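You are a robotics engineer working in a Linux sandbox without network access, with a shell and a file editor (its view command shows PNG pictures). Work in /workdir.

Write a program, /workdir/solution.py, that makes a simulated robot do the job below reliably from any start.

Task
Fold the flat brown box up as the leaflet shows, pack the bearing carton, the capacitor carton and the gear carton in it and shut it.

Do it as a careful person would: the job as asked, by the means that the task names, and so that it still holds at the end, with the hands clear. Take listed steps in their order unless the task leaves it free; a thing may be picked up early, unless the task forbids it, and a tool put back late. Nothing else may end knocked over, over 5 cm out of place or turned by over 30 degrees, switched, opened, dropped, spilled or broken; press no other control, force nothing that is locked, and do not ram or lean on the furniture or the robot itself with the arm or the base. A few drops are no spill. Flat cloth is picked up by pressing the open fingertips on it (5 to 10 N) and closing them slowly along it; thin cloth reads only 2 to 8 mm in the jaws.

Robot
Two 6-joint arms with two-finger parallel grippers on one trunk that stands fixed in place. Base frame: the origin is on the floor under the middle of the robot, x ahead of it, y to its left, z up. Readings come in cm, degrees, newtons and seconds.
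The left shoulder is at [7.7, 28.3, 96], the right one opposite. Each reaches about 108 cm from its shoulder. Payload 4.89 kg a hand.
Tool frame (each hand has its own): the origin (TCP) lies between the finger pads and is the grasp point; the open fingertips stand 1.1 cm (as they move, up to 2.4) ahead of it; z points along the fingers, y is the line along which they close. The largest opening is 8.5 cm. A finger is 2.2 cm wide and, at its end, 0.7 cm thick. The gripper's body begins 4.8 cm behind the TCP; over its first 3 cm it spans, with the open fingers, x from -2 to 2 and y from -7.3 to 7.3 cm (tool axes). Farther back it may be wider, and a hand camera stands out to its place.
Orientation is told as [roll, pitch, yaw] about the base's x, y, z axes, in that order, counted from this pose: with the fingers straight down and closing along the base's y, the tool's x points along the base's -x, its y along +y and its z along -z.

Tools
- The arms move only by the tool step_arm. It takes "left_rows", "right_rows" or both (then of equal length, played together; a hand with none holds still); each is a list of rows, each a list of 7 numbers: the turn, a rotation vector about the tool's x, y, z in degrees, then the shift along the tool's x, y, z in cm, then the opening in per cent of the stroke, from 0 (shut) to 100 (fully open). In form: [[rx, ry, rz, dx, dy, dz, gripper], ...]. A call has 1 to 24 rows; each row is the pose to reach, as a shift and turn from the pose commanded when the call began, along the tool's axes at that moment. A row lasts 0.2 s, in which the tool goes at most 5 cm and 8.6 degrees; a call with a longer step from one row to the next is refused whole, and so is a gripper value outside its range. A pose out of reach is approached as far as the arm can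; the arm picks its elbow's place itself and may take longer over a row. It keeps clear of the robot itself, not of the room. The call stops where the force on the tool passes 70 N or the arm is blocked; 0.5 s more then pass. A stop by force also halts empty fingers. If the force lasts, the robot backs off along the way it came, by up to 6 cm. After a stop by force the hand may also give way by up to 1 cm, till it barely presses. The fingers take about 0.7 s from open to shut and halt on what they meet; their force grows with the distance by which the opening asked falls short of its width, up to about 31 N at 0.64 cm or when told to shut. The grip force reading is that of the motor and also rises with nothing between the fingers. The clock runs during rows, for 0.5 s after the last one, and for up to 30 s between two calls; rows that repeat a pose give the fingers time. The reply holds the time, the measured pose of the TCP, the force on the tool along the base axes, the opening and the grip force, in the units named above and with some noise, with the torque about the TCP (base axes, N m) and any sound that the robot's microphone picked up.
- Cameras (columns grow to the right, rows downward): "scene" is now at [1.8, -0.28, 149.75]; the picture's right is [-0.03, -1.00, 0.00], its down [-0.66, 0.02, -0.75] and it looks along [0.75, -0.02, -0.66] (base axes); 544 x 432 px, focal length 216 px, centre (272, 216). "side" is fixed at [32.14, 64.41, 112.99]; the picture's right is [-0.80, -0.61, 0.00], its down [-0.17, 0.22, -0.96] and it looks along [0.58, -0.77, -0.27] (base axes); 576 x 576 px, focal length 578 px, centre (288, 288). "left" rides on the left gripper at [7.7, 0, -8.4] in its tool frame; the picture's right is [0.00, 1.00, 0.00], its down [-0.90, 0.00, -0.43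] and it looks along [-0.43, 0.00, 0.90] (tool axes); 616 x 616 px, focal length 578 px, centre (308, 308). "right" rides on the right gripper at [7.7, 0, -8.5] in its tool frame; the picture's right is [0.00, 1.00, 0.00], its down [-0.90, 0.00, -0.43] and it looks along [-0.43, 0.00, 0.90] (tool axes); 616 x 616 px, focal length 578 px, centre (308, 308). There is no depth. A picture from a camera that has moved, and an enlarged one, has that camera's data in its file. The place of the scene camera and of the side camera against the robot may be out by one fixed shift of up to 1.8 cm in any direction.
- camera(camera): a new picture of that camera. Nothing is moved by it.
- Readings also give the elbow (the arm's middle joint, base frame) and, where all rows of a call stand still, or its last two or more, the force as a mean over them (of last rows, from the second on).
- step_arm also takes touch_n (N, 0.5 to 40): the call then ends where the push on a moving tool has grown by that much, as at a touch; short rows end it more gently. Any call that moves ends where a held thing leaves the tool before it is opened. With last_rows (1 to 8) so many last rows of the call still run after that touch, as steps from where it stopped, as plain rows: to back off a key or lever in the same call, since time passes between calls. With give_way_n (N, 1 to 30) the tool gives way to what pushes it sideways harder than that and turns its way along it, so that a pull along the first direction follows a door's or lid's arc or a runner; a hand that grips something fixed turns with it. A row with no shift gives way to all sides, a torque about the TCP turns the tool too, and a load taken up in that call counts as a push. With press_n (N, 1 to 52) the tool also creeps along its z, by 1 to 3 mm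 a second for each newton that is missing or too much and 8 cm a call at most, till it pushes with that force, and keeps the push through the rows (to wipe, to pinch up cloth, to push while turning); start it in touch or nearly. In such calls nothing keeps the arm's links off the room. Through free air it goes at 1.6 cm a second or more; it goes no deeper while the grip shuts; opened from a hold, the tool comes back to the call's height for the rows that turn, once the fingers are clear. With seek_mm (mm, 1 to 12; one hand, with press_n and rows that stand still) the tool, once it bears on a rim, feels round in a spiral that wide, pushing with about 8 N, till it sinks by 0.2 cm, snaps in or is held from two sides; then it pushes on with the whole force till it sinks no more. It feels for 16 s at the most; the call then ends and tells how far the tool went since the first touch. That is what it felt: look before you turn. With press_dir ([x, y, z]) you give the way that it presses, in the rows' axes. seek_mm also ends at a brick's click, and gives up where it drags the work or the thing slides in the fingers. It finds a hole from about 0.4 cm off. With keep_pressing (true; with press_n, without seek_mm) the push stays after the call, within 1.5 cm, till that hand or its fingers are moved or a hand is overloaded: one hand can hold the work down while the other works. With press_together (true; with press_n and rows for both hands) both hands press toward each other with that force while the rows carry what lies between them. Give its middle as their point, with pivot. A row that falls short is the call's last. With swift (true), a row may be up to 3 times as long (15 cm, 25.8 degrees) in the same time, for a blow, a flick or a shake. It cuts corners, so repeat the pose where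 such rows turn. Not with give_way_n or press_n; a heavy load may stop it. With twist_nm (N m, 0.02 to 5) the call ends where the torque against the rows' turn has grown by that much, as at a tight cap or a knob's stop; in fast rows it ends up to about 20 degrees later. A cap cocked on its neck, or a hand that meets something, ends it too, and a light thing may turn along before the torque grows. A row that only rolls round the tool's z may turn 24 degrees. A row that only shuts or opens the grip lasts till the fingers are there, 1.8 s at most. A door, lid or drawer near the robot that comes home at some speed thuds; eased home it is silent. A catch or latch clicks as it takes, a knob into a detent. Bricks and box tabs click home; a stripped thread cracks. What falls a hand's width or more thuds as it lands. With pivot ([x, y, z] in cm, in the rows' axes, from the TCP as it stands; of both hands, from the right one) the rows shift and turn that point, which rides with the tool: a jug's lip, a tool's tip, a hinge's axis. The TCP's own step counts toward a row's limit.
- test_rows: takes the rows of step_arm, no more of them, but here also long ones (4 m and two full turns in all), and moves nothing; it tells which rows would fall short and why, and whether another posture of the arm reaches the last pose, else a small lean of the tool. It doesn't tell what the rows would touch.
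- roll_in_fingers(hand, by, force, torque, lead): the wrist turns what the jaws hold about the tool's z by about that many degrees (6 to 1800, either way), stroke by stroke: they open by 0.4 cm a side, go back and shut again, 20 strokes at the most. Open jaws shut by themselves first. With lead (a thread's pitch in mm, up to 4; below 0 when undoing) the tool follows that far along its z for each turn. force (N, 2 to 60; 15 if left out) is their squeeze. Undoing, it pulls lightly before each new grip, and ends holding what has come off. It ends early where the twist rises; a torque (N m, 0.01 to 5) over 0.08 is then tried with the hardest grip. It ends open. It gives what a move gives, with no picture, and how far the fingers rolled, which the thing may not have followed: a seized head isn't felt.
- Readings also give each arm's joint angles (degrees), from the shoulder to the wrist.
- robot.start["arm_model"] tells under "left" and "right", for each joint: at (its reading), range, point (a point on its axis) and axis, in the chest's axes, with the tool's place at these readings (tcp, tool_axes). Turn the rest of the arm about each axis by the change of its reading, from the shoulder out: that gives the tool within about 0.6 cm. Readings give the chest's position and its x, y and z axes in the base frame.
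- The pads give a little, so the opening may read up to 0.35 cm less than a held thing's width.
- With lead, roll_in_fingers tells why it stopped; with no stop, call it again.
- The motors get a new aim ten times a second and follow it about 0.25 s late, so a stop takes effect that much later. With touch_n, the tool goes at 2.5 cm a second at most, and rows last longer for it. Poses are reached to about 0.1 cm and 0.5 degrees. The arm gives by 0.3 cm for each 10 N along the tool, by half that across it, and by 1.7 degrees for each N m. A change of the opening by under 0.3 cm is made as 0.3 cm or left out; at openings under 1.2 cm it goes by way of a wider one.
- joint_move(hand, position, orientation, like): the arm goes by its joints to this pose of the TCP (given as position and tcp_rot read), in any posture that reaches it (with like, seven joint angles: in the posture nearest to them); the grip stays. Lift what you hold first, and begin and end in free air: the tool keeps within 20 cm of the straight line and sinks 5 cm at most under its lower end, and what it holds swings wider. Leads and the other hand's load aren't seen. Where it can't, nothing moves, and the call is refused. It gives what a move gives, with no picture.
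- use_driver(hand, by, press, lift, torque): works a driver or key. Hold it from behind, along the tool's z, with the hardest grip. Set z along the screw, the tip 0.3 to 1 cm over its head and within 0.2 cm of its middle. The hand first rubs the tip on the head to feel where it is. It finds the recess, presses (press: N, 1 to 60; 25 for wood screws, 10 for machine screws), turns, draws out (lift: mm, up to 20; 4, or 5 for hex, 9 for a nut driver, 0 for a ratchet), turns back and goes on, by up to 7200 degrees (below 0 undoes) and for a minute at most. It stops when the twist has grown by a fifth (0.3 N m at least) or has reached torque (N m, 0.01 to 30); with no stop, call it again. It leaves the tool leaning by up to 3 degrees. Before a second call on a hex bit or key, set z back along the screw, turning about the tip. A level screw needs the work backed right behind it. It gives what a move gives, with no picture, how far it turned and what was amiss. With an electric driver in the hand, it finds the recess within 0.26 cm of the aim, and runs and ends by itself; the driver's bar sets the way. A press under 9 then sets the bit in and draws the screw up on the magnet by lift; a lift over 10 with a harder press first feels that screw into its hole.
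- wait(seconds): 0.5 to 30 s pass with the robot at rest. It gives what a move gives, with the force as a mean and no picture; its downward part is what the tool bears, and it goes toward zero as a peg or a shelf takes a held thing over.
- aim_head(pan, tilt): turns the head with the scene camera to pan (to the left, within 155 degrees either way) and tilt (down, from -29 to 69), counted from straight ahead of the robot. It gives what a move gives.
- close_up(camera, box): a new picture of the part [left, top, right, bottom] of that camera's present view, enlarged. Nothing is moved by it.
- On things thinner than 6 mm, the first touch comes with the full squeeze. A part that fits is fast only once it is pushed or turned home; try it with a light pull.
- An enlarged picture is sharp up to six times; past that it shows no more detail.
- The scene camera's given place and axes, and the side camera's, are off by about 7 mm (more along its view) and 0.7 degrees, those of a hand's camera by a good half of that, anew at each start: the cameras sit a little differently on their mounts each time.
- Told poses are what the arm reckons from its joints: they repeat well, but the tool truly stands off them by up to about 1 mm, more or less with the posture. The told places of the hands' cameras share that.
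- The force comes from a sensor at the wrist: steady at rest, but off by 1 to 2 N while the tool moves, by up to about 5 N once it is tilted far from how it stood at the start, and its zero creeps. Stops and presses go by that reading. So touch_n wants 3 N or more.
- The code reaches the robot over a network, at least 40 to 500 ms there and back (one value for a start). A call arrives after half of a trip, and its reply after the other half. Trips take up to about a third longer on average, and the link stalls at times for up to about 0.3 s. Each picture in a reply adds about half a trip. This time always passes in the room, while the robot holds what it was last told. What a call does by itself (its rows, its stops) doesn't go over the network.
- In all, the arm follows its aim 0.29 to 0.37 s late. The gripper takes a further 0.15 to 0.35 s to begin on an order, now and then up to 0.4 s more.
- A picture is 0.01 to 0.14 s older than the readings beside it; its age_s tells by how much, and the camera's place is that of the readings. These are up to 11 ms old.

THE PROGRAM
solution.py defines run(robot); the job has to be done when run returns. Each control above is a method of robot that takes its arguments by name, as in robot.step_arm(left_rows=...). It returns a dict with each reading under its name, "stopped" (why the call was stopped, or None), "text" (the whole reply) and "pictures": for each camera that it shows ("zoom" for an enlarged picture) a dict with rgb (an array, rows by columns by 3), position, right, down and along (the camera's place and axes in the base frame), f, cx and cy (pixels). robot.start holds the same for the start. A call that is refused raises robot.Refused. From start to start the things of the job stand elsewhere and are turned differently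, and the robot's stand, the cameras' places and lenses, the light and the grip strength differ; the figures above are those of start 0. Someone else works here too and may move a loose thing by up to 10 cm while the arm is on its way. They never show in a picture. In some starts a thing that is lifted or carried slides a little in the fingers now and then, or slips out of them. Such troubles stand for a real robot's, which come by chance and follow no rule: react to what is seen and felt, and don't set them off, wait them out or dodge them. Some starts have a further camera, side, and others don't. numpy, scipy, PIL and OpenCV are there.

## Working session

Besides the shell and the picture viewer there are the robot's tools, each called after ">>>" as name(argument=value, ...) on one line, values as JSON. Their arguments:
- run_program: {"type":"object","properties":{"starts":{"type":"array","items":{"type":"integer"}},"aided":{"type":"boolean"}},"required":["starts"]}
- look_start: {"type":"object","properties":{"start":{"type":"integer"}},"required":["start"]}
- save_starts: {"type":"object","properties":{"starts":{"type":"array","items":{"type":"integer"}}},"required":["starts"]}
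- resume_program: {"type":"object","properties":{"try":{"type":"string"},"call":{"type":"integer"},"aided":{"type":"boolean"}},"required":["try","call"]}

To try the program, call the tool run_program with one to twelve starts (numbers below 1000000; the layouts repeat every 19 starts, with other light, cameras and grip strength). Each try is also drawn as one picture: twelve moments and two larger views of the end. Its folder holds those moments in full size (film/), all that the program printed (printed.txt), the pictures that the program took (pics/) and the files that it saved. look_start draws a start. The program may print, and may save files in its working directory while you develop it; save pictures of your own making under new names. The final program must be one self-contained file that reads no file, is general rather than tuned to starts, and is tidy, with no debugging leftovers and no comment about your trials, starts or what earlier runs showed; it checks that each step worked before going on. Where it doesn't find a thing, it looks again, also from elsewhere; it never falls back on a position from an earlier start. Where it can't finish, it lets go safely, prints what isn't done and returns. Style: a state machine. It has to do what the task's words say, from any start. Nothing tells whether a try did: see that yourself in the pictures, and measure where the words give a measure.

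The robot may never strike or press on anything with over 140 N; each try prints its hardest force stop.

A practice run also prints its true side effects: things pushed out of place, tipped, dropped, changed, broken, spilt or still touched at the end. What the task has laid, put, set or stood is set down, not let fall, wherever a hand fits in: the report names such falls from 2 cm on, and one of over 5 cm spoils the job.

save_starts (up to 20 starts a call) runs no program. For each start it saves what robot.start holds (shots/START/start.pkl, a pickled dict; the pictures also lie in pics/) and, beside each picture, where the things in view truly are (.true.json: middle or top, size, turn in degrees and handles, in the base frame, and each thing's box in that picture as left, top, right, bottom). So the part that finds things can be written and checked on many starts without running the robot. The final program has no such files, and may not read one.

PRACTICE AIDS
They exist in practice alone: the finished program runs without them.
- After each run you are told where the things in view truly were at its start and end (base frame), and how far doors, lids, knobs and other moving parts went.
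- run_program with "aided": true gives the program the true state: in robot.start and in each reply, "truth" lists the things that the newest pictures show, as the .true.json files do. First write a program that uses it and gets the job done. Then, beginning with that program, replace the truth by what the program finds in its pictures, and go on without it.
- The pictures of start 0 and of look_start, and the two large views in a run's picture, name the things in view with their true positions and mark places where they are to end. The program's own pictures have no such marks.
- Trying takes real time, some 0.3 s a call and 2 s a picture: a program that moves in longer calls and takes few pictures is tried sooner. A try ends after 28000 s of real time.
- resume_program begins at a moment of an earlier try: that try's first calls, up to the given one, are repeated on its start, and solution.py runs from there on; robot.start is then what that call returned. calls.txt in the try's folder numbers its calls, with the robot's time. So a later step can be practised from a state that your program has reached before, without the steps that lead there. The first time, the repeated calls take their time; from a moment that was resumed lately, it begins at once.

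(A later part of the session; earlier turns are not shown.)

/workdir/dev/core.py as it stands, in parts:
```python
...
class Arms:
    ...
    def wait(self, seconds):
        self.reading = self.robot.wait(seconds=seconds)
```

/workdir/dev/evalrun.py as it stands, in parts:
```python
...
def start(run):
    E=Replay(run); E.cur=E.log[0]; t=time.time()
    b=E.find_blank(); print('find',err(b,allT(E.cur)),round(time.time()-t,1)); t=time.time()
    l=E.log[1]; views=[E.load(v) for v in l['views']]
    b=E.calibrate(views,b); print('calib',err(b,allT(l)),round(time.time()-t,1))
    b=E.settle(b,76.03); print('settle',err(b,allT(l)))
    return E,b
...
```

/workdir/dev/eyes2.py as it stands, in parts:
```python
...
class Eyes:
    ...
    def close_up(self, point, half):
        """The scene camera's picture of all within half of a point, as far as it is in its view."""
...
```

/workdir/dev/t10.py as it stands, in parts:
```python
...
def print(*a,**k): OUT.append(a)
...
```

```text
truly, at the start (base frame, cm): flat brown box middle [72.8, -3.0, 76.1], turned -174.0 degrees; bearing carton middle [95.7, 5.2, 77.2], turned -106.0 degrees; flat brown box inside top [72.8, -3.1, 76.3], turned -174.0 degrees; capacitor carton middle [95.2, -3.1, 77.3], turned -92.0 degrees; gear carton middle [92.6, -11.7, 77.1], turned -83.0 degrees; flat brown box right lid wing middle [65.0, -24.8, 76.1], turned to 0.0 degrees (shut 90.0, open 0.0); flat brown box right back ear middle [62.9, -14.6, 76.1], turned to 0.0 degrees (shut 90.0, open 0.0); flat brown box inner wall middle [71.2, 12.9, 76.1], turned to 0.0 degrees (shut 90.0, open 0.0); flat brown box lid middle [74.9, -23.5, 76.1], turned to 0.0 degrees (shut 90.0, open 0.0); flat brown box wall top middle [71.4, 10.3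, 76.1], turned to -0.0 degrees (shut 90.0, open 0.0); flat brown box back wall middle [73.9, -13.5, 76.1], turned to -0.0 degrees (shut 90.0, open 0.0); flat brown box lid flap middle [75.9, -33.0, 76.1], turned to 0.0 degrees (shut 90.0, open 0.0); flat brown box front wall middle [71.7, 7.5, 76.1], turned to -0.0 degrees (shut 90.0, open 0.0); flat brown box right side middle [61.8, -4.1, 76.1], turned to 0.0 degrees (shut 90.0, open 0.0); flat brown box right front ear middle [60.7, 6.6, 76.1], turned to -0.0 degrees (shut 90.0, open 0.0); test block lid middle [92.3, 30.0, 79.0], turned to -0.0 degrees (shut 0.0, open 100.0)
truly, at the end (base frame, cm): flat brown box middle [68.3, 15.3, 76.1], turned -179.0 degrees; bearing carton middle [63.4, 15.0, 77.5], turned -89.0 degrees; flat brown box inside top [68.3, 15.1, 76.3], turned -179.0 degrees; capacitor carton middle [68.4, 14.8, 77.6], turned -88.0 degrees; gear carton middle [73.5, 15.0, 77.4], turned -89.0 degrees; flat brown box wall top middle [68.2, 23.2, 80.9], turned to 92.2 degrees (shut 90.0, open 0.0); flat brown box right front ear middle [62.4, 23.0, 78.6], turned to 89.6 degrees (shut 90.0, open 0.0); flat brown box front wall middle [68.1, 23.5, 78.6], turned to 89.4 degrees (shut 90.0, open 0.0); flat brown box inner wall middle [68.2, 22.8, 78.6], turned to 87.0 degrees (shut 90.0, open 0.0); flat brown box lid flap middle [68.2, 22.3, 78.7], turned to 86.0 degrees (shut 90.0, open 0.0); flat brown box left front ear middle [73.9, 23.3, 78.6], turned to 89.6 degrees (shut 90.0, open 0.0); flat brown box lid middle [68.3, 14.6, 80.8], turned to 93.6 degrees (shut 90.0, open 0.0); flat brown box right side middle [59.7, 15.1, 78.6], turned to 89.6 degrees (shut 90.0, open 0.0); flat brown box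 right lid wing middle [60.1, 14.7, 79.0], turned to 89.8 degrees (shut 90.0, open 0.0); flat brown box left lid wing middle [76.5, 15.0, 79.0], turned to 89.7 degrees (shut 90.0, open 0.0); flat brown box left side middle [77.0, 15.5, 78.6], turned to 89.6 degrees (shut 90.0, open 0.0)
truly, parts that move: flat brown box right lid wing turns from 90 (shut) to 0 (open) degrees: 0 at the start, 0 to 159.1 on the way, 89.8 at the end; flat brown box right back ear turns from 90 (shut) to 0 (open) degrees: 0 at the start, -29.1 to 165.4 on the way, 89.4 at the end; flat brown box inner wall turns from 90 (shut) to 0 (open) degrees: 0 at the start, 0 to 111 on the way, 87 at the end; flat brown box lid turns from 90 (shut) to 0 (open) degrees: 0 at the start, -0.4 to 93.6 on the way, 93.6 at the end; flat brown box wall top turns from 90 (shut) to 0 (open) degrees: -0 at the start, -0 to 95 on the way, 92.2 at the end; flat brown box back wall turns from 90 (shut) to 0 (open) degrees: -0 at the start, -1.6 to 90.6 on the way, 87.4 at the end; flat brown box lid flap turns from 90 (shut) to 0 (open) degrees: 0 at the start, 0 to 109.6 on the way, 86 at the end; flat brown box front wall turns from 90 (shut) to 0 (open) degrees: -0 at the start, -0 to 90.6 on the way, 89.4 at the end
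The box is folded, packed and shut.

start 308: the program ran to its end; ended at 785 s after 331 calls; force stops 0; side effects: none; picture: runs/056_start308/film.png
truly, at the start (base frame, cm): flat brown box middle [65.6, 4.3, 76.1], turned -179.0 degrees; bearing carton middle [85.7, 20.1, 77.2], turned -81.0 degrees; flat brown box inside top [65.6, 4.2, 76.3], turned -179.0 degrees; capacitor carton middle [83.1, 11.3, 77.3], turned -76.0 degrees; gear carton middle [85.1, 1.7, 77.1], turned -91.0 degrees; flat brown box right lid wing middle [56.0, -16.8, 76.1], turned to 0.0 degrees (shut 90.0, open 0.0); flat brown box right back ear middle [54.8, -6.4, 76.1], turned to 0.0 degrees (shut 90.0, open 0.0); flat brown box lid middle [66.1, -16.3, 76.1], turned to 0.0 degrees (shut 90.0, open 0.0); flat brown box back wall middle [65.9, -6.2, 76.1], turned to -0.0 degrees (shut 90.0, open 0.0); flat brown box lid flap middle [66.3, -25.9, 76.1], turned to 0.0 degrees (shut 90.0, open 0.0); flat brown box inner wall middle [65.3, 20.3, 76.1], turned to 0.0 degrees (shut 90.0, open 0.0); flat brown box right side middle [54.6, 4.1, 76.1], turned to 0.0 degrees (shut 90.0, open 0.0); flat brown box wall top middle [65.3, 17.6, 76.1], turned to -0.0 degrees (shut 90.0, open 0.0); flat brown box right front ear middle [54.4, 14.8, 76.1], turned to -0.0 degrees (shut 90.0, open 0.0); flat brown box left lid wing middle [76.1, -16.4, 76.1], turned to 0.0 degrees (shut 90.0, open 0.0); test block lid middle [82.3, 45.0, 79.0], turned to -0.0 degrees (shut 0.0, open 100.0)
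truly, at the end (base frame, cm): flat brown box middle [58.9, 15.3, 76.1], turned -179.0 degrees; bearing carton middle [54.3, 15.2, 77.5], turned -89.0 degrees; flat brown box inside top [58.9, 15.2, 76.3], turned -179.0 degrees; capacitor carton middle [59.1, 15.0, 77.6], turned -89.0 degrees; gear carton middle [64.2, 15.3, 77.4], turned -88.0 degrees; flat brown box wall top middle [58.7, 23.2, 81.0], turned to 89.6 degrees (shut 90.0, open 0.0); flat brown box right front ear middle [52.9, 23.0, 78.6], turned to 89.6 degrees (shut 90.0, open 0.0); flat brown box front wall middle [58.7, 23.5, 78.6], turned to 89.4 degrees (shut 90.0, open 0.0); flat brown box lid flap middle [58.7, 22.4, 79.2], turned to 87.5 degrees (shut 90.0, open 0.0); flat brown box inner wall middle [58.7, 22.8, 78.6], turned to 89.5 degrees (shut 90.0, open 0.0); flat brown box left front ear middle [64.4, 23.3, 78.6], turned to 89.6 degrees (shut 90.0, open 0.0); flat brown box lid middle [58.9, 14.6, 81.0], turned to 91.9 degrees (shut 90.0, open 0.0); flat brown box right lid wing middle [50.7, 14.7, 79.2], turned to 89.8 degrees (shut 90.0, open 0.0); flat brown box right side middle [50.2, 15.1, 78.6], turned to 89.3 degrees (shut 90.0, open 0.0); flat brown box left lid wing middle [67.1, 15.2, 79.2], turned to 90.5 degrees (shut 90.0, open 0.0); flat brown box left side middle [67.6, 15.6, 78.6], turned to 89.3 degrees (shut 90.0, open 0.0)
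truly, parts that move: flat brown box right lid wing turns from 90 (shut) to 0 (open) degrees: 0 at the start, 0 to 157.6 on the way, 89.8 at the end; flat brown box right back ear turns from 90 (shut) to 0 (open) degrees: 0 at the start, -33.8 to 165.3 on the way, 92 at the end; flat brown box lid turns from 90 (shut) to 0 (open) degrees: 0 at the start, -1 to 91.9 on the way, 91.9 at the end; flat brown box back wall turns from 90 (shut) to 0 (open) degrees: -0 at the start, -1.5 to 90.6 on the way, 87.3 at the end; flat brown box lid flap turns from 90 (shut) to 0 (open) degrees: 0 at the start, 0 to 110.5 on the way, 87.5 at the end; flat brown box inner wall turns from 90 (shut) to 0 (open) degrees: 0 at the start, 0 to 122.3 on the way, 89.5 at the end; flat brown box right side turns from 90 (shut) to 0 (open) degrees: 0 at the start, 0 to 148 on the way, 89.3 at the end; flat brown box wall top turns from 90 (shut) to 0 (open) degrees: -0 at the start, -0 to 92.4 on the way, 89.6 at the end
The box is folded, packed and shut.

start 309: the program ran to its end; ended at 877 s after 331 calls; force stops 0; side effects: none; picture: runs/056_start309/film.png
truly, at the start (base frame, cm): flat brown box middle [55.2, -10.2, 76.1], turned 167.0 degrees; bearing carton middle [80.6, 4.3, 77.2], turned -73.0 degrees; flat brown box inside top [55.1, -10.4, 76.3], turned 167.0 degrees; capacitor carton middle [80.4, -6.8, 77.3], turned -106.0 degrees; gear carton middle [80.2, -15.3, 77.1], turned -90.0 degrees; flat brown box lid middle [50.6, -30.3, 76.1], turned to -0.0 degrees (shut 90.0, open 0.0); flat brown box left lid wing middle [60.3, -32.9, 76.1], turned to 0.0 degrees (shut 90.0, open 0.0); flat brown box inner wall middle [58.7, 5.4, 76.1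], turned to 0.0 degrees (shut 90.0, open 0.0); flat brown box lid flap middle [48.5, -39.7, 76.1], turned to 0.0 degrees (shut 90.0, open 0.0); flat brown box wall top middle [58.1, 2.8, 76.1], turned to -0.0 degrees (shut 90.0, open 0.0); flat brown box back wall middle [52.8, -20.5, 76.1], turned to -0.0 degrees (shut 90.0, open 0.0); flat brown box left back ear middle [63.6, -22.9, 76.1], turned to 0.0 degrees (shut 90.0, open 0.0); flat brown box right lid wing middle [40.8, -28.4, 76.1], turned to 0.0 degrees (shut 90.0, open 0.0); flat brown box front wall middle [57.5, 0.1, 76.1], turned to -0.0 degrees (shut 90.0, open 0.0); test block lid middle [77.2, 30.0, 79.0], turned to -0.0 degrees (shut 0.0, open 100.0); flat brown box left front ear middle [68.3, -2.2, 76.1], turned to -0.0 degrees (shut 90.0, open 0.0)
truly, at the end (base frame, cm): flat brown box middle [53.6, 15.1, 76.1], turned -179.0 degrees; bearing carton middle [48.7, 14.7, 77.5], turned -89.0 degrees; flat brown box inside top [53.6, 14.9, 76.3], turned -179.0 degrees; capacitor carton middle [53.9, 14.9, 77.6], turned -89.0 degrees; gear carton middle [58.7, 14.9, 77.4], turned -89.0 degrees; flat brown box wall top middle [53.5, 22.9, 81.0], turned to 90.1 degrees (shut 90.0, open 0.0); flat brown box right front ear middle [47.7, 22.8, 78.6], turned to 89.6 degrees (shut 90.0, open 0.0); flat brown box front wall middle [53.5, 23.3, 78.6], turned to 89.4 degrees (shut 90.0, open 0.0); flat brown box lid flap middle [53.5, 22.1, 79.2], turned to 87.5 degrees (shut 90.0, open 0.0); flat brown box inner wall middle [53.5, 22.6, 78.6], turned to 89.1 degrees (shut 90.0, open 0.0); flat brown box left front ear middle [59.2, 23.0, 78.6], turned to 89.6 degrees (shut 90.0, open 0.0); flat brown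 box lid middle [53.6, 14.4, 81.0], turned to 92.0 degrees (shut 90.0, open 0.0); flat brown box right lid wing middle [45.4, 14.6, 79.2], turned to 89.8 degrees (shut 90.0, open 0.0); flat brown box right side middle [44.9, 14.9, 78.6], turned to 89.3 degrees (shut 90.0, open 0.0); flat brown box left lid wing middle [61.8, 14.9, 79.2], turned to 91.3 degrees (shut 90.0, open 0.0); flat brown box left side middle [62.3, 15.3, 78.6], turned to 89.3 degrees (shut 90.0, open 0.0)
truly, parts that move: flat brown box lid turns from 90 (shut) to 0 (open) degrees: -0 at the start, -0.7 to 92 on the way, 92 at the end; flat brown box left lid wing turns from 90 (shut) to 0 (open) degrees: 0 at the start, 0 to 157.6 on the way, 91.3 at the end; flat brown box inner wall turns from 90 (shut) to 0 (open) degrees: 0 at the start, 0 to 123.5 on the way, 89.1 at the end; flat brown box lid flap turns from 90 (shut) to 0 (open) degrees: 0 at the start, -0.1 to 109.6 on the way, 87.5 at the end; flat brown box wall top turns from 90 (shut) to 0 (open) degrees: -0 at the start, -0 to 93.3 on the way, 90.1 at the end; flat brown box back wall turns from 90 (shut) to 0 (open) degrees: -0 at the start, -1.5 to 90.6 on the way, 87.3 at the end; flat brown box left back ear turns from 90 (shut) to 0 (open) degrees: 0 at the start, -24.5 to 165 on the way, 89.4 at the end; flat brown box right lid wing turns from 90 (shut) to 0 (open) degrees: 0 at the start, 0 to 161.1 on the way, 89.8 at the end
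The box is folded, packed and shut.

start 310: the program ran to its end; ended at 783 s after 331 calls; force stops 0; side effects: none; picture: runs/056_start310/film.png
truly, at the start (base frame, cm): flat brown box middle [68.6, 6.2, 76.1], turned -162.0 degrees; bearing carton middle [90.0, 12.3, 77.2], turned -94.0 degrees; flat brown box inside top [68.7, 6.1, 76.3], turned -162.0 degrees; capacitor carton middle [89.6, 4.7, 77.3], turned -94.0 degrees; gear carton middle [90.4, -9.0, 77.1], turned -69.0 degrees; flat brown box right lid wing middle [65.7, -16.8, 76.1], turned to 0.0 degrees (shut 90.0, open 0.0); flat brown box right back ear middle [61.5, -7.2, 76.1], turned to 0.0 degrees (shut 90.0, open 0.0); flat brown box inner wall middle [63.6, 21.4, 76.1], turned to 0.0 degrees (shut 90.0, open 0.0); flat brown box lid middle [75.1, -13.3, 76.1], turned to 0.0 degrees (shut 90.0, open 0.0); flat brown box lid flap middle [78.2, -22.5, 76.1], turned to 0.0 degrees (shut 90.0, open 0.0); test block lid middle [87.3, 35.0, 79.0], turned to -0.0 degrees (shut 0.0, open 100.0); flat brown box wall top middle [64.5, 18.9, 76.1], turned to -0.0 degrees (shut 90.0, open 0.0); flat brown box left front ear middle [75.8, 19.9, 76.1], turned to -0.0 degrees (shut 90.0, open 0.0); flat brown box front wall middle [65.3, 16.3, 76.1], turned to -0.0 degrees (shut 90.0, open 0.0); flat brown box back wall middle [72.0, -3.8, 76.1], turned to -0.0 degrees (shut 90.0, open 0.0); quick-connect test block middle [88.0, 35.0, 78.1], turned -90.0 degrees
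truly, at the end (base frame, cm): flat brown box middle [63.8, 15.8, 76.1], turned -179.0 degrees; bearing carton middle [59.1, 15.6, 77.5], turned -178.0 degrees; flat brown box inside top [63.8, 15.7, 76.3], turned -179.0 degrees; capacitor carton middle [64.0, 15.5, 77.6], turned -89.0 degrees; gear carton middle [69.0, 15.8, 77.4], turned -88.0 degrees; flat brown box wall top middle [63.6, 23.7, 81.0], turned to 86.3 degrees (shut 90.0, open 0.0); flat brown box right front ear middle [57.9, 23.5, 78.6], turned to 89.6 degrees (shut 90.0, open 0.0); flat brown box front wall middle [63.6, 24.0, 78.6], turned to 89.4 degrees (shut 90.0, open 0.0); flat brown box inner wall middle [63.6, 23.3, 78.6], turned to 92.8 degrees (shut 90.0, open 0.0); flat brown box lid flap middle [63.6, 22.8, 78.8], turned to 86.2 degrees (shut 90.0, open 0.0); flat brown box left front ear middle [69.4, 23.8, 78.6], turned to 89.6 degrees (shut 90.0, open 0.0); flat brown box lid middle [63.8, 15.1, 80.8], turned to 93.4 degrees (shut 90.0, open 0.0); flat brown box right side middle [55.1, 15.6, 78.6], turned to 89.4 degrees (shut 90.0, open 0.0); flat brown box right lid wing middle [55.6, 15.2, 79.0], turned to 89.2 degrees (shut 90.0, open 0.0); flat brown box left lid wing middle [72.0, 15.6, 79.0], turned to 91.2 degrees (shut 90.0, open 0.0); flat brown box left side middle [72.5, 16.0, 78.6], turned to 89.4 degrees (shut 90.0, open 0.0)
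truly, parts that move: flat brown box right lid wing turns from 90 (shut) to 0 (open) degrees: 0 at the start, 0 to 159.2 on the way, 89.2 at the end; flat brown box right back ear turns from 90 (shut) to 0 (open) degrees: 0 at the start, -34.7 to 167.6 on the way, 89.5 at the end; flat brown box inner wall turns from 90 (shut) to 0 (open) degrees: 0 at the start, 0 to 123.5 on the way, 92.8 at the end; flat brown box lid turns from 90 (shut) to 0 (open) degrees: 0 at the start, -0.3 to 93.4 on the way, 93.4 at the end; flat brown box lid flap turns from 90 (shut) to 0 (open) degrees: 0 at the start, 0 to 109.8 on the way, 86.2 at the end; test block lid turns from 0 (shut) to 100 (open) degrees: -0 at the start, -0 to -0 on the way, -0 at the end; flat brown box wall top turns from 90 (shut) to 0 (open) degrees: -0 at the start, -0 to 87.1 on the way, 86.3 at the end; flat brown box left front ear turns from 90 (shut) to 0 (open) degrees: -0 at the start, -23.8 to 162.8 on the way, 89.6 at the end
The box is folded, packed and shut.
```

```bash
cd /workdir/runs; sed -n '/== lock_front_wall/,$p' 056_start306/log.txt | cut -c1-230 | head -48; echo; sed -n '/== lock_front_wall/,/== fold_back/p' 056_start307/log.txt | cut -c1-230
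```

```text
== lock_front_wall 299.3
rolled t=319.7 | l tip[-4.91  7.65  2.83] e[ 0.08 -0.1   0.38] F[ 0.65 -3.43  6.58] g0.92 | r tip[ 0.2  -3.07  0.34] e[ 0.35 -0.17 -0.14] F[ 0.58 -7.06 25.55] g0.0
     >  box[ 0.13 -0.16  0.07] yaw 0.0 tilt 0 nS=88 fS=88 nFE=90 fFE=90 nBE=-13 fBE=-9 FW=91 WT=58 IW=121 unseen:FLAP,nW,fW
pressed t=337.7 | l tip[-4.91  7.72  2.79] e[ 0.07 -0.04  0.34] F[2.53 2.19 0.21] g0.97 | r tip[5.67 7.89 5.45] e[ 0.17 -0.21 -0.44] F[-2.52 -5.8  19.13] g0.0
     >  box[ 0.23 -0.16  0.37] yaw 1.0 tilt 2 nS=88 fS=88 nFE=90 fFE=90 nBE=-13 fBE=-9 FW=90 WT=65 IW=115 BW=-1 unseen:LID,FLAP,nW,fW
slid t=339.9 | l tip[-4.89  7.67  2.64] e[ 0.09 -0.09  0.64] F[1.39 3.9  4.8 ] g1.01 | r tip[5.69 7.82 5.25] e[ 0.19 -0.27 -0.63] F[-3.78 -8.21 24.1 ] g0.0
     >  box[ 0.23 -0.06  0.27] yaw 1.0 tilt 1 nS=89 fS=89 nFE=90 fFE=90 nBE=-13 fBE=-9 FW=90 WT=80 IW=100 BW=-2 unseen:LID,FLAP,nW,fW
pressed t=342.8 | l tip[-4.85  7.8   2.59] e[0.12 0.04 0.59] F[2.   4.18 5.03] g1.07 | r tip[5.81 7.77 4.94] e[ 0.3  -0.34 -0.96] F[ -3.92 -10.72  34.31] g0.0
     >  box[ 0.33 -0.06  0.47] yaw 2.0 tilt 3 nS=89 fS=89 nFE=90 fFE=90 nBE=-13 fBE=-9 FW=90 WT=84 IW=96 BW=-2 unseen:LID,FLAP,nW,fW
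slid t=345.1 | l tip[-4.86  7.74  2.49] e[ 0.12 -0.01  0.94] F[ 0.49  4.8  11.4 ] g1.07 | r tip[5.83 7.72 4.85] e[ 0.31 -0.39 -1.05] F[ -3.06 -12.51  36.4 ] g0.0
     >  box[ 0.43 -0.06  0.37] yaw 2.0 tilt 2 nS=89 fS=89 nFE=90 fFE=90 nBE=-13 fBE=-9 FW=90 WT=92 IW=88 BW=-2 unseen:LID,FLAP,nW,fW
pressed t=347.9 | l tip[-4.85  7.78  2.45] e[0.13 0.03 0.9 ] F[1.48 5.71 9.95] g1.11 | r tip[5.93 7.63 4.58] e[ 0.41 -0.5  -1.34] F[ -3.79 -13.57  42.98] g0.0
     >  box[0.43 0.04 0.47] yaw 2.0 tilt 3 nS=90 fS=90 nFE=90 fFE=90 nBE=-13 fBE=-9 FW=90 WT=95 IW=86 BW=-2 unseen:LID,FLAP,nW,fW
slid t=350.2 | l tip[-4.85  7.75  2.26] e[0.12 0.   1.15] F[ 2.59  4.91 16.2 ] g1.11 | r tip[5.95 7.63 4.54] e[ 0.42 -0.5  -1.38] F[ -1.66 -13.61  43.3 ] g0.0
     >  box[0.53 0.04 0.47] yaw 3.0 tilt 3 nS=90 fS=90 nFE=90 fFE=90 nBE=-13 fBE=-9 FW=90 WT=95 IW=86 BW=-2 unseen:LID,FLAP,nW,fW
pressed t=353.0 | l tip[-4.83  7.83  2.21] e[0.14 0.08 1.1 ] F[ 3.05  6.94 15.7 ] g1.2 | r tip[5.99 7.56 4.23] e[ 0.46 -0.59 -1.71] F[ -2.39 -15.55  49.08] g0.0
     >  box[0.63 0.14 0.57] yaw 3.0 tilt 4 nS=90 fS=90 nFE=90 fFE=90 nBE=-13 fBE=-9 FW=90 WT=95 IW=85 BW=-2 unseen:LID,FLAP,nW,fW
slid t=355.9 | l tip[-4.83  7.79  2.1 ] e[0.14 0.05 1.44] F[ 1.18  5.8  21.9 ] g1.15 | r tip[6.   7.57 4.19] e[ 0.47 -0.58 -1.75] F[ -1.25 -16.4   49.3 ] g0.0
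     >  box[0.73 0.14 0.47] yaw 4.0 tilt 3 nS=90 fS=90 nFE=90 fFE=90 nBE=-13 fBE=-9 FW=90 WT=95 IW=85 BW=-2 unseen:LID,FLAP,nW,fW
     look#12 [72.9  16.26 76.03] 1.3 err[-0.1  -0.04  0.03] 0.13 q0.40 0.36 fw=90/89 iw=178/179  2.4s
     >  box[0.1  0.03 0.07] yaw 1.0 tilt 0 nS=90 fS=90 fFE=90 nBE=-13 fBE=-9 FW=89 WT=93 IW=86 unseen:nFE,FLAP,nW
Trouble with locking the front wall: the tabs have not clicked into their slots.
== recover 365.8
     look#13 [72.93 16.24 76.03] 1.3 err[-0.07 -0.06  0.03] 0.07 q0.41 0.38 fw=90/89 iw=178/179  2.5s
== lock_front_wall 377.8
rolled t=412.2 | l tip[-4.89  7.55  2.43] e[ 0.09 -0.2  -0.02] F[ 2.21 -4.57  1.63] g0.97 | r tip[ 0.39 -3.25  0.33] e[ 0.37 -0.27 -0.14] F[ 0.36 -5.52 26.1 ] g0.0
     >  box[ 0.27 -0.14  0.07] yaw 3.0 tilt 0 nS=90 fS=90 nFE=90 fFE=90 nBE=-13 fBE=-9 FW=90 WT=90 IW=90 unseen:FLAP,nW,fW
pressed t=429.8 | l tip[-4.85  7.61  2.43] e[ 0.13 -0.13 -0.02] F[3.12 1.76 0.71] g0.97 | r tip[5.73 7.78 5.2 ] e[ 0.21 -0.23 -0.35] F[-2.19 -6.01 18.91] g0.0
     >  box[ 0.27 -0.14  0.27] yaw 3.0 tilt 1 nS=90 fS=90 nFE=90 fFE=90 nBE=-13 fBE=-9 FW=90 WT=91 IW=89 BW=-1 unseen:LID,FLAP,nW,fW
slid t=432.0 | l tip[-4.85  7.62  2.41] e[ 0.12 -0.12  0.41] F[1.45 2.37 8.4 ] g1.01 | r tip[5.76 7.81 5.12] e[ 0.24 -0.2  -0.43] F[-2.18 -8.35 24.4 ] g0.0
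     >  box[ 0.27 -0.14  0.27] yaw 3.0 tilt 1 nS=90 fS=90 nFE=90 fFE=90 nBE=-13 fBE=-9 FW=90 WT=92 IW=88 BW=-1 unseen:LID,FLAP,nW,fW
pressed t=434.9 | l tip[-4.84  7.65  2.38] e[ 0.13 -0.09  0.38] F[2.94 3.7  6.76] g1.05 | r tip[5.85 7.63 4.85] e[ 0.32 -0.41 -0.72] F[ -3.66 -10.81  34.62] g0.0
     >  box[ 0.37 -0.15  0.37] yaw 3.0 tilt 2 nS=90 fS=90 nFE=90 fFE=90 nBE=-13 fBE=-9 FW=90 WT=95 IW=86 BW=-1 unseen:LID,FLAP,nW,fW
slid t=437.1 | l tip[-4.85  7.62  2.3 ] e[ 0.12 -0.12  0.75] F[ 0.81  4.98 14.6 ] g1.05 | r tip[5.88 7.62 4.82] e[ 0.34 -0.42 -0.75] F[ -2.75 -11.44  36.9 ] g0.0
     >  box[ 0.37 -0.15  0.27] yaw 3.0 tilt 1 nS=90 fS=90 nFE=90 fFE=90 nBE=-13 fBE=-9 FW=90 WT=95 IW=86 BW=-1 unseen:LID,FLAP,nW,fW
pressed t=440.0 | l tip[-4.84  7.65  2.28] e[ 0.13 -0.09  0.73] F[ 1.72  5.92 14.12] g1.05 | r tip[5.92 7.58 4.64] e[ 0.38 -0.48 -0.95] F[ -3.36 -13.65  43.47] g0.0
     >  box[ 0.47 -0.05  0.37] yaw 4.0 tilt 2 nS=90 fS=90 nFE=90 fFE=90 nBE=-13 fBE=-9 FW=90 WT=95 IW=86 BW=-1 unseen:LID,FLAP,nW,fW
slid t=442.2 | l tip[-4.81  7.64  1.89] e[ 0.16 -0.09  0.78] F[ 1.29  3.87 16.3 ] g1.07 | r tip[5.94 7.6  4.6 ] e[ 0.4  -0.46 -0.99] F[ -2.3  -13.75  44.5 ] g0.0
     >  box[ 0.47 -0.05  0.37] yaw 4.0 tilt 2 nS=90 fS=90 nFE=90 fFE=90 nBE=-13 fBE=-9 FW=90 WT=95 IW=86 BW=-1 unseen:LID,FLAP,nW,fW
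pressed t=445.1 | l tip[-4.8   7.71  1.9 ] e[ 0.16 -0.02  0.79] F[ 1.26  5.45 15.85] g1.11 | r tip[6.02 7.49 4.32] e[ 0.47 -0.58 -1.29] F[ -2.25 -15.63  49.15] g0.0
     >  box[0.57 0.05 0.57] yaw 5.0 tilt 3 nS=90 fS=90 nFE=90 fFE=90 nBE=-13 fBE=-9 FW=90 WT=95 IW=85 BW=-1 unseen:LID,FLAP,nW,fW
slid t=447.3 | l tip[-4.76  7.69  1.65] e[ 0.2  -0.04  0.99] F[ 2.53  5.95 18.6 ] g1.15 | r tip[6.03 7.49 4.28] e[ 0.48 -0.58 -1.33] F[ -0.74 -15.59  49.2 ] g0.0
     >  box[0.57 0.05 0.47] yaw 5.0 tilt 3 nS=90 fS=90 nFE=90 fFE=90 nBE=-13 fBE=-9 FW=90 WT=95 IW=85 BW=-1 unseen:LID,FLAP,nW,fW
     look#14 [73.19 16.09 76.03] 2.7 err[-0.01 -0.01  0.03] -0.12 q0.41 0.36 fw=90/89 iw=178/179  2.7s
     >  box[0.01 0.01 0.17] yaw 3.0 tilt 0 nS=90 fS=90 fFE=90 nBE=-13 fBE=-9 FW=89 WT=94 IW=86 unseen:nFE,FLAP,nW
Trouble with locking the front wall: the tabs have not clicked into their slots.
== recover 454.8
     look#15 [73.2  16.08 76.03] 2.7 err[-0.   -0.02  0.03] -0.13 q0.41 0.38 fw=90/89 iw=178/179  3.0s

== lock_front_wall 282.3
rolled t=300.9 | l tip[-4.97  7.63  2.7 ] e[ 0.02 -0.11  0.25] F[ 0.71 -4.67  7.16] g0.94 | r tip[ 0.12 -2.99  0.33] e[ 0.28 -0.18 -0.14] F[ 1.38 -7.78 24.4 ] g0.0
     >  box[-0.01 -0.15 -0.02] yaw 1.0 tilt 0 nS=88 fS=88 nFE=90 fFE=90 nBE=-14 fBE=-11 FW=90 WT=70 IW=110 unseen:FLAP,nW,fW
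   NOTE 317.8 ['heard: click, click']
pressed t=317.8 | l tip[-4.97  7.68  2.69] e[ 0.02 -0.06  0.24] F[1.16 2.27 0.47] g1.01 | r tip[5.66 7.97 5.4 ] e[ 0.15 -0.14 -0.36] F[-2.28 -6.47 18.79] g0.0
     >  box[-0.01 -0.15  0.18] yaw 1.0 tilt 1 nS=89 fS=89 nFE=90 fFE=90 nBE=-14 fBE=-11 FW=90 WT=81 IW=100 BW=-2 unseen:LID,FLAP,nW,fW
slid t=319.7 | l tip[-4.95  7.69  2.68] e[ 0.04 -0.05  0.68] F[-0.91  2.2   8.3 ] g1.01 | r tip[5.67 7.98 5.36] e[ 0.16 -0.13 -0.4 ] F[-2.46 -7.71 24.1 ] g0.0
     >  box[ 0.09 -0.15  0.18] yaw 1.0 tilt 1 nS=89 fS=89 nFE=90 fFE=90 nBE=-14 fBE=-11 FW=90 WT=81 IW=99 BW=-2 unseen:LID,FLAP,nW,fW
pressed t=322.2 | l tip[-4.95  7.72  2.59] e[ 0.03 -0.02  0.59] F[-0.34  4.41  6.03] g1.05 | r tip[5.72 7.84 5.  ] e[ 0.2  -0.29 -0.77] F[ -2.32 -10.45  34.01] g0.0
     >  box[ 0.09 -0.15  0.38] yaw 1.0 tilt 2 nS=90 fS=90 nFE=90 fFE=90 nBE=-14 fBE=-11 FW=90 WT=93 IW=88 BW=-2 unseen:LID,FLAP,nW,fW
slid t=324.1 | l tip[-4.92  7.71  2.38] e[ 0.06 -0.03  0.83] F[-1.73  5.59 11.  ] g1.05 | r tip[5.73 7.81 4.96] e[ 0.21 -0.32 -0.82] F[ -2.35 -11.21  36.5 ] g0.0
     >  box[ 0.19 -0.15  0.28] yaw 2.0 tilt 2 nS=90 fS=90 nFE=90 fFE=90 nBE=-14 fBE=-11 FW=90 WT=95 IW=86 BW=-2 unseen:LID,FLAP,nW,fW
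     look#12 [68.2  16.08 76.12] 1.0 err[-0.   -0.02  0.12] -0.10 q0.41 0.36 fw=89/89 iw=184/179  2.1s
     >  box[0.01 0.02 0.08] yaw 1.0 tilt 0 nS=90 fS=90 fFE=90 nBE=-14 fBE=-11 FW=89 WT=93 IW=86 unseen:nFE,FLAP,nW
== fold_back_ears 331.7
```

```bash
cd /workdir/runs; awk '$2>335 && $2<346' 056_start306/calls.txt; grep -c "heard" 056_start306/log.txt; grep -h "heard" 0[45]*/log.txt | sed 's/.*\[//' | sort | uniq -c; cd ../dev; cp ../solution.py /tmp/dev_solution.py; cat > ../solution.py <<'EOF'
def run(robot):
    print('START', robot.start['text'][-300:])
    print('NEXT', robot.close_up(camera='scene', box=[100,100,200,200])['text'][-300:])
EOF
```

```text
121 335.2 s step_arm
122 337.7 s step_arm
123 337.9 s close_up
124 339.9 s step_arm
125 340.2 s close_up
126 342.8 s step_arm
127 343.1 s close_up
128 345.1 s step_arm
129 345.3 s close_up
0
     35 'heard: click, click']
      1 'heard: thud', 'stopped in row 11 (right hand): the held thing left the tool; the commanded pose is now the measured one']
      1 'heard: thud', 'stopped in row 16 (left hand): the held thing left the tool; the commanded pose is now the measured one']
      1 'heard: thud', 'stopped in row 8 (right hand): the held thing left the tool; the commanded pose is now the measured one']
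```

>>> resume_program(try="056_start306", call=125)

```text
start 306: the program ran to its end; ended at 341 s after 1 calls; force stops 0; side effects: spares box front is still touched; spares box roll is still touched; spares box inner is still touched; picture: runs/057_start306/film.png
truly, at the start (base frame, cm): flat brown box middle [78.9, -1.1, 76.1], turned 169.0 degrees; bearing carton middle [100.7, 17.7, 77.2], turned -82.0 degrees; flat brown box inside top [78.8, -1.2, 76.3], turned 169.0 degrees; capacitor carton middle [97.7, 6.0, 77.3], turned -86.0 degrees; gear carton middle [98.4, -3.6, 77.1], turned -121.0 degrees; flat brown box lid flap middle [73.1, -30.7, 76.1], turned to 0.0 degrees (shut 90.0, open 0.0); flat brown box right lid wing middle [65.0, -19.7, 76.1], turned to 0.0 degrees (shut 90.0, open 0.0); flat brown box lid middle [75.0, -21.3, 76.1], turned to 0.0 degrees (shut 90.0, open 0.0); flat brown box left lid wing middle [84.8, -23.5, 76.1], turned to 0.0 degrees (shut 90.0, open 0.0); flat brown box right back ear middle [66.0, -9.3, 76.1], turned to 0.0 degrees (shut 90.0, open 0.0); flat brown box back wall middle [76.9, -11.4, 76.1], turned to -0.0 degrees (shut 90.0, open 0.0); flat brown box left back ear middle [87.7, -13.5, 76.1], turned to 0.0 degrees (shut 90.0, open 0.0); flat brown box right side middle [68.0, 1.0, 76.1], turned to 0.0 degrees (shut 90.0, open 0.0); flat brown box right front ear middle [70.0, 11.6, 76.1], turned to -0.0 degrees (shut 90.0, open 0.0); flat brown box left side middle [89.7, -3.1, 76.1], turned to 0.0 degrees (shut 90.0, open 0.0); flat brown box inner wall middle [81.9, 14.7, 76.1], turned to 0.0 degrees (shut 90.0, open 0.0)
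truly, at the end (base frame, cm): flat brown box middle [72.9, 16.3, 76.3], turned -179.0 degrees; bearing carton middle [100.7, 17.7, 77.2], turned -82.0 degrees; flat brown box inside top [72.9, 16.1, 76.5], turned -179.0 degrees; capacitor carton middle [97.7, 6.0, 77.3], turned -86.0 degrees; gear carton middle [98.4, -3.6, 77.1], turned -121.0 degrees; flat brown box right front ear middle [67.0, 24.0, 78.6], turned to 89.6 degrees (shut 90.0, open 0.0); flat brown box left front ear middle [78.5, 24.3, 78.6], turned to 89.6 degrees (shut 90.0, open 0.0); flat brown box wall top middle [72.8, 24.2, 81.0], turned to 80.2 degrees (shut 90.0, open 0.0); flat brown box inner wall middle [72.8, 23.8, 78.7], turned to 100.2 degrees (shut 90.0, open 0.0); flat brown box front wall middle [72.8, 24.5, 78.6], turned to 89.6 degrees (shut 90.0, open 0.0); flat brown box left side middle [81.6, 16.5, 78.7], turned to 88.8 degrees (shut 90.0, open 0.0); flat brown box right side middle [64.2, 16.1, 78.8], turned to 88.8 degrees (shut 90.0, open 0.0); flat brown box left back ear middle [82.2, 6.0, 79.0], turned to -8.7 degrees (shut 90.0, open 0.0); flat brown box back wall middle [73.1, 5.7, 76.5], turned to -1.6 degrees (shut 90.0, open 0.0); flat brown box right back ear middle [63.8, 5.7, 79.0], turned to -13.0 degrees (shut 90.0, open 0.0); test block lid middle [97.3, 40.0, 79.0], turned to -0.0 degrees (shut 0.0, open 100.0)
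truly, parts that move: flat brown box lid flap turns from 90 (shut) to 0 (open) degrees: 0 at the start, 0 to 0 on the way, -0 at the end; flat brown box right lid wing turns from 90 (shut) to 0 (open) degrees: 0 at the start, 0 to 0 on the way, -0 at the end; flat brown box lid turns from 90 (shut) to 0 (open) degrees: 0 at the start, -0.4 to 0.1 on the way, -0.3 at the end; flat brown box left lid wing turns from 90 (shut) to 0 (open) degrees: 0 at the start, 0 to 0 on the way, 0 at the end; flat brown box right back ear turns from 90 (shut) to 0 (open) degrees: 0 at the start, -27.9 to 0.3 on the way, -13 at the end; flat brown box back wall turns from 90 (shut) to 0 (open) degrees: -0 at the start, -1.6 to 0.3 on the way, -1.6 at the end; flat brown box left back ear turns from 90 (shut) to 0 (open) degrees: 0 at the start, -21.1 to 0.2 on the way, -8.7 at the end; flat brown box right side turns from 90 (shut) to 0 (open) degrees: 0 at the start, 0 to 146.6 on the way, 88.8 at the end
START 8.12 times; it has an f, cx and cy of its own
NEXT 4.32 times; it has an f, cx and cy of its own
```

```bash
cd /workdir; cat runs/057_start306/printed.txt | head -20; cat > solution.py <<'EOF'
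def run(robot):
    print('START', repr(robot.start['text'][-200:]), [k for k in robot.start if 'left' not in k and 'right' not in k])
    r = robot.wait(seconds=1)
    print('NEXT', [l for l in r['text'].split('\n') if not l.startswith(('left', 'right', 'chest', 'head '))])
EOF
```

```text
START 8.12 times; it has an f, cx and cy of its own
NEXT 4.32 times; it has an f, cx and cy of its own
```

>>> resume_program(try="056_start306", call=124)

```text
start 306: the program ran to its end; ended at 342 s after 1 calls; force stops 0; side effects: spares box front is still touched; spares box roll is still touched; spares box inner is still touched; picture: runs/058_start306/film.png
truly, at the start (base frame, cm): flat brown box middle [78.9, -1.1, 76.1], turned 169.0 degrees; bearing carton middle [100.7, 17.7, 77.2], turned -82.0 degrees; flat brown box inside top [78.8, -1.2, 76.3], turned 169.0 degrees; capacitor carton middle [97.7, 6.0, 77.3], turned -86.0 degrees; gear carton middle [98.4, -3.6, 77.1], turned -121.0 degrees; flat brown box lid flap middle [73.1, -30.7, 76.1], turned to 0.0 degrees (shut 90.0, open 0.0); flat brown box right lid wing middle [65.0, -19.7, 76.1], turned to 0.0 degrees (shut 90.0, open 0.0); flat brown box lid middle [75.0, -21.3, 76.1], turned to 0.0 degrees (shut 90.0, open 0.0); flat brown box left lid wing middle [84.8, -23.5, 76.1], turned to 0.0 degrees (shut 90.0, open 0.0); flat brown box right back ear middle [66.0, -9.3, 76.1], turned to 0.0 degrees (shut 90.0, open 0.0); flat brown box back wall middle [76.9, -11.4, 76.1], turned to -0.0 degrees (shut 90.0, open 0.0); flat brown box left back ear middle [87.7, -13.5, 76.1], turned to 0.0 degrees (shut 90.0, open 0.0); flat brown box right side middle [68.0, 1.0,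 76.1], turned to 0.0 degrees (shut 90.0, open 0.0); flat brown box right front ear middle [70.0, 11.6, 76.1], turned to -0.0 degrees (shut 90.0, open 0.0); flat brown box left side middle [89.7, -3.1, 76.1], turned to 0.0 degrees (shut 90.0, open 0.0); flat brown box inner wall middle [81.9, 14.7, 76.1], turned to 0.0 degrees (shut 90.0, open 0.0)
truly, at the end (base frame, cm): flat brown box middle [72.9, 16.3, 76.3], turned -179.0 degrees; bearing carton middle [100.7, 17.7, 77.2], turned -82.0 degrees; flat brown box inside top [72.9, 16.1, 76.5], turned -179.0 degrees; capacitor carton middle [97.7, 6.0, 77.3], turned -86.0 degrees; gear carton middle [98.4, -3.6, 77.1], turned -121.0 degrees; flat brown box right front ear middle [67.0, 24.0, 78.6], turned to 89.6 degrees (shut 90.0, open 0.0); flat brown box left front ear middle [78.5, 24.3, 78.6], turned to 89.6 degrees (shut 90.0, open 0.0); flat brown box wall top middle [72.8, 24.2, 81.0], turned to 80.2 degrees (shut 90.0, open 0.0); flat brown box inner wall middle [72.8, 23.8, 78.7], turned to 100.2 degrees (shut 90.0, open 0.0); flat brown box front wall middle [72.8, 24.5, 78.6], turned to 89.6 degrees (shut 90.0, open 0.0); flat brown box left side middle [81.6, 16.5, 78.8], turned to 88.8 degrees (shut 90.0, open 0.0); flat brown box right side middle [64.2, 16.1, 78.8], turned to 88.8 degrees (shut 90.0, open 0.0); flat brown box left back ear middle [82.3, 6.0, 79.0], turned to -8.7 degrees (shut 90.0, open 0.0); flat brown box back wall middle [73.2, 5.7, 76.5], turned to -1.6 degrees (shut 90.0, open 0.0); flat brown box right back ear middle [63.9, 5.7, 79.0], turned to -13.0 degrees (shut 90.0, open 0.0); test block lid middle [97.3, 40.0, 79.0], turned to -0.0 degrees (shut 0.0, open 100.0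)
truly, parts that move: flat brown box lid flap turns from 90 (shut) to 0 (open) degrees: 0 at the start, 0 to 0 on the way, -0 at the end; flat brown box right lid wing turns from 90 (shut) to 0 (open) degrees: 0 at the start, 0 to 0 on the way, -0 at the end; flat brown box lid turns from 90 (shut) to 0 (open) degrees: 0 at the start, -0.4 to 0.1 on the way, -0.3 at the end; flat brown box left lid wing turns from 90 (shut) to 0 (open) degrees: 0 at the start, 0 to 0 on the way, 0 at the end; flat brown box right back ear turns from 90 (shut) to 0 (open) degrees: 0 at the start, -27.9 to 0.3 on the way, -13 at the end; flat brown box back wall turns from 90 (shut) to 0 (open) degrees: -0 at the start, -1.6 to 0.3 on the way, -1.6 at the end; flat brown box left back ear turns from 90 (shut) to 0 (open) degrees: 0 at the start, -21.1 to 0.2 on the way, -8.7 at the end; flat brown box right side turns from 90 (shut) to 0 (open) degrees: 0 at the start, 0 to 146.6 on the way, 88.8 at the end
START "nts allow a turn about the tool's z of: [180.0, -170.0]\nchest position: [-0.06, -0.02, 96.01]\nchest axes: [[1.0, 0.0, 0.0008], [0.0, 1.0, 0.0003], [-0.0008, -0.0003, 1.0]]\nhead pan, tilt: [-0.9, 47.0]" ['stopped', 'text', 'clock', 'chest position', 'chest axes', 'head pan, tilt', 'pictures', 'arm_model']
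NEXT ['clock: 341.7', 'heard: click, click']
```

>>> resume_program(try="056_start306", call=125)

```text
start 306: the program ran to its end; ended at 342 s after 1 calls; force stops 0; side effects: spares box front is still touched; spares box roll is still touched; spares box inner is still touched; picture: runs/059_start306/film.png
truly, at the start (base frame, cm): flat brown box middle [78.9, -1.1, 76.1], turned 169.0 degrees; bearing carton middle [100.7, 17.7, 77.2], turned -82.0 degrees; flat brown box inside top [78.8, -1.2, 76.3], turned 169.0 degrees; capacitor carton middle [97.7, 6.0, 77.3], turned -86.0 degrees; gear carton middle [98.4, -3.6, 77.1], turned -121.0 degrees; flat brown box lid flap middle [73.1, -30.7, 76.1], turned to 0.0 degrees (shut 90.0, open 0.0); flat brown box right lid wing middle [65.0, -19.7, 76.1], turned to 0.0 degrees (shut 90.0, open 0.0); flat brown box lid middle [75.0, -21.3, 76.1], turned to 0.0 degrees (shut 90.0, open 0.0); flat brown box left lid wing middle [84.8, -23.5, 76.1], turned to 0.0 degrees (shut 90.0, open 0.0); flat brown box right back ear middle [66.0, -9.3, 76.1], turned to 0.0 degrees (shut 90.0, open 0.0); flat brown box back wall middle [76.9, -11.4, 76.1], turned to -0.0 degrees (shut 90.0, open 0.0); flat brown box left back ear middle [87.7, -13.5, 76.1], turned to 0.0 degrees (shut 90.0, open 0.0); flat brown box right side middle [68.0, 1.0, 76.1], turned to 0.0 degrees (shut 90.0, open 0.0); flat brown box right front ear middle [70.0, 11.6, 76.1], turned to -0.0 degrees (shut 90.0, open 0.0); flat brown box left side middle [89.7, -3.1, 76.1], turned to 0.0 degrees (shut 90.0, open 0.0); flat brown box inner wall middle [81.9, 14.7, 76.1], turned to 0.0 degrees (shut 90.0, open 0.0)
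truly, at the end (base frame, cm): flat brown box middle [72.9, 16.3, 76.3], turned -179.0 degrees; bearing carton middle [100.7, 17.7, 77.2], turned -82.0 degrees; flat brown box inside top [72.9, 16.1, 76.5], turned -179.0 degrees; capacitor carton middle [97.7, 6.0, 77.3], turned -86.0 degrees; flat brown box right front ear middle [67.0, 24.0, 78.6], turned to 89.6 degrees (shut 90.0, open 0.0); flat brown box left front ear middle [78.5, 24.3, 78.6], turned to 89.6 degrees (shut 90.0, open 0.0); flat brown box wall top middle [72.8, 24.2, 81.0], turned to 80.2 degrees (shut 90.0, open 0.0); flat brown box inner wall middle [72.8, 23.9, 78.7], turned to 100.2 degrees (shut 90.0, open 0.0); flat brown box front wall middle [72.8, 24.5, 78.6], turned to 89.6 degrees (shut 90.0, open 0.0); flat brown box left side middle [81.6, 16.5, 78.7], turned to 88.8 degrees (shut 90.0, open 0.0); flat brown box right side middle [64.2, 16.1, 78.8], turned to 88.8 degrees (shut 90.0, open 0.0); flat brown box left back ear middle [82.3, 6.0, 79.0], turned to -8.7 degrees (shut 90.0, open 0.0); flat brown box back wall middle [73.2, 5.7, 76.5], turned to -1.6 degrees (shut 90.0, open 0.0); flat brown box right back ear middle [63.9, 5.7, 79.0], turned to -13.0 degrees (shut 90.0, open 0.0); test block lid middle [97.3, 40.0, 79.0], turned to -0.0 degrees (shut 0.0, open 100.0); quick-connect test block middle [98.0, 40.0, 78.1], turned -90.0 degrees
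truly, parts that move: flat brown box lid flap turns from 90 (shut) to 0 (open) degrees: 0 at the start, 0 to 0 on the way, 0 at the end; flat brown box right lid wing turns from 90 (shut) to 0 (open) degrees: 0 at the start, 0 to 0 on the way, 0 at the end; flat brown box lid turns from 90 (shut) to 0 (open) degrees: 0 at the start, 0 to 0 on the way, 0 at the end; flat brown box left lid wing turns from 90 (shut) to 0 (open) degrees: 0 at the start, 0 to 0 on the way, 0 at the end; flat brown box right back ear turns from 90 (shut) to 0 (open) degrees: 0 at the start, -13 to 0 on the way, -13 at the end; flat brown box back wall turns from 90 (shut) to 0 (open) degrees: -0 at the start, -1.6 to -0 on the way, -1.6 at the end; flat brown box left back ear turns from 90 (shut) to 0 (open) degrees: 0 at the start, -8.7 to 0 on the way, -8.7 at the end; flat brown box right side turns from 90 (shut) to 0 (open) degrees: 0 at the start, 0 to 88.8 on the way, 88.8 at the end
START '8.12 times; it has an f, cx and cy of its own' ['stopped', 'text', 'clock', 'chest position', 'chest axes', 'head pan, tilt', 'heard', '8.12 times; it has an f, cx and cy of its own', 'pictures', 'arm_model']
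NEXT ['clock: 342.1']
```

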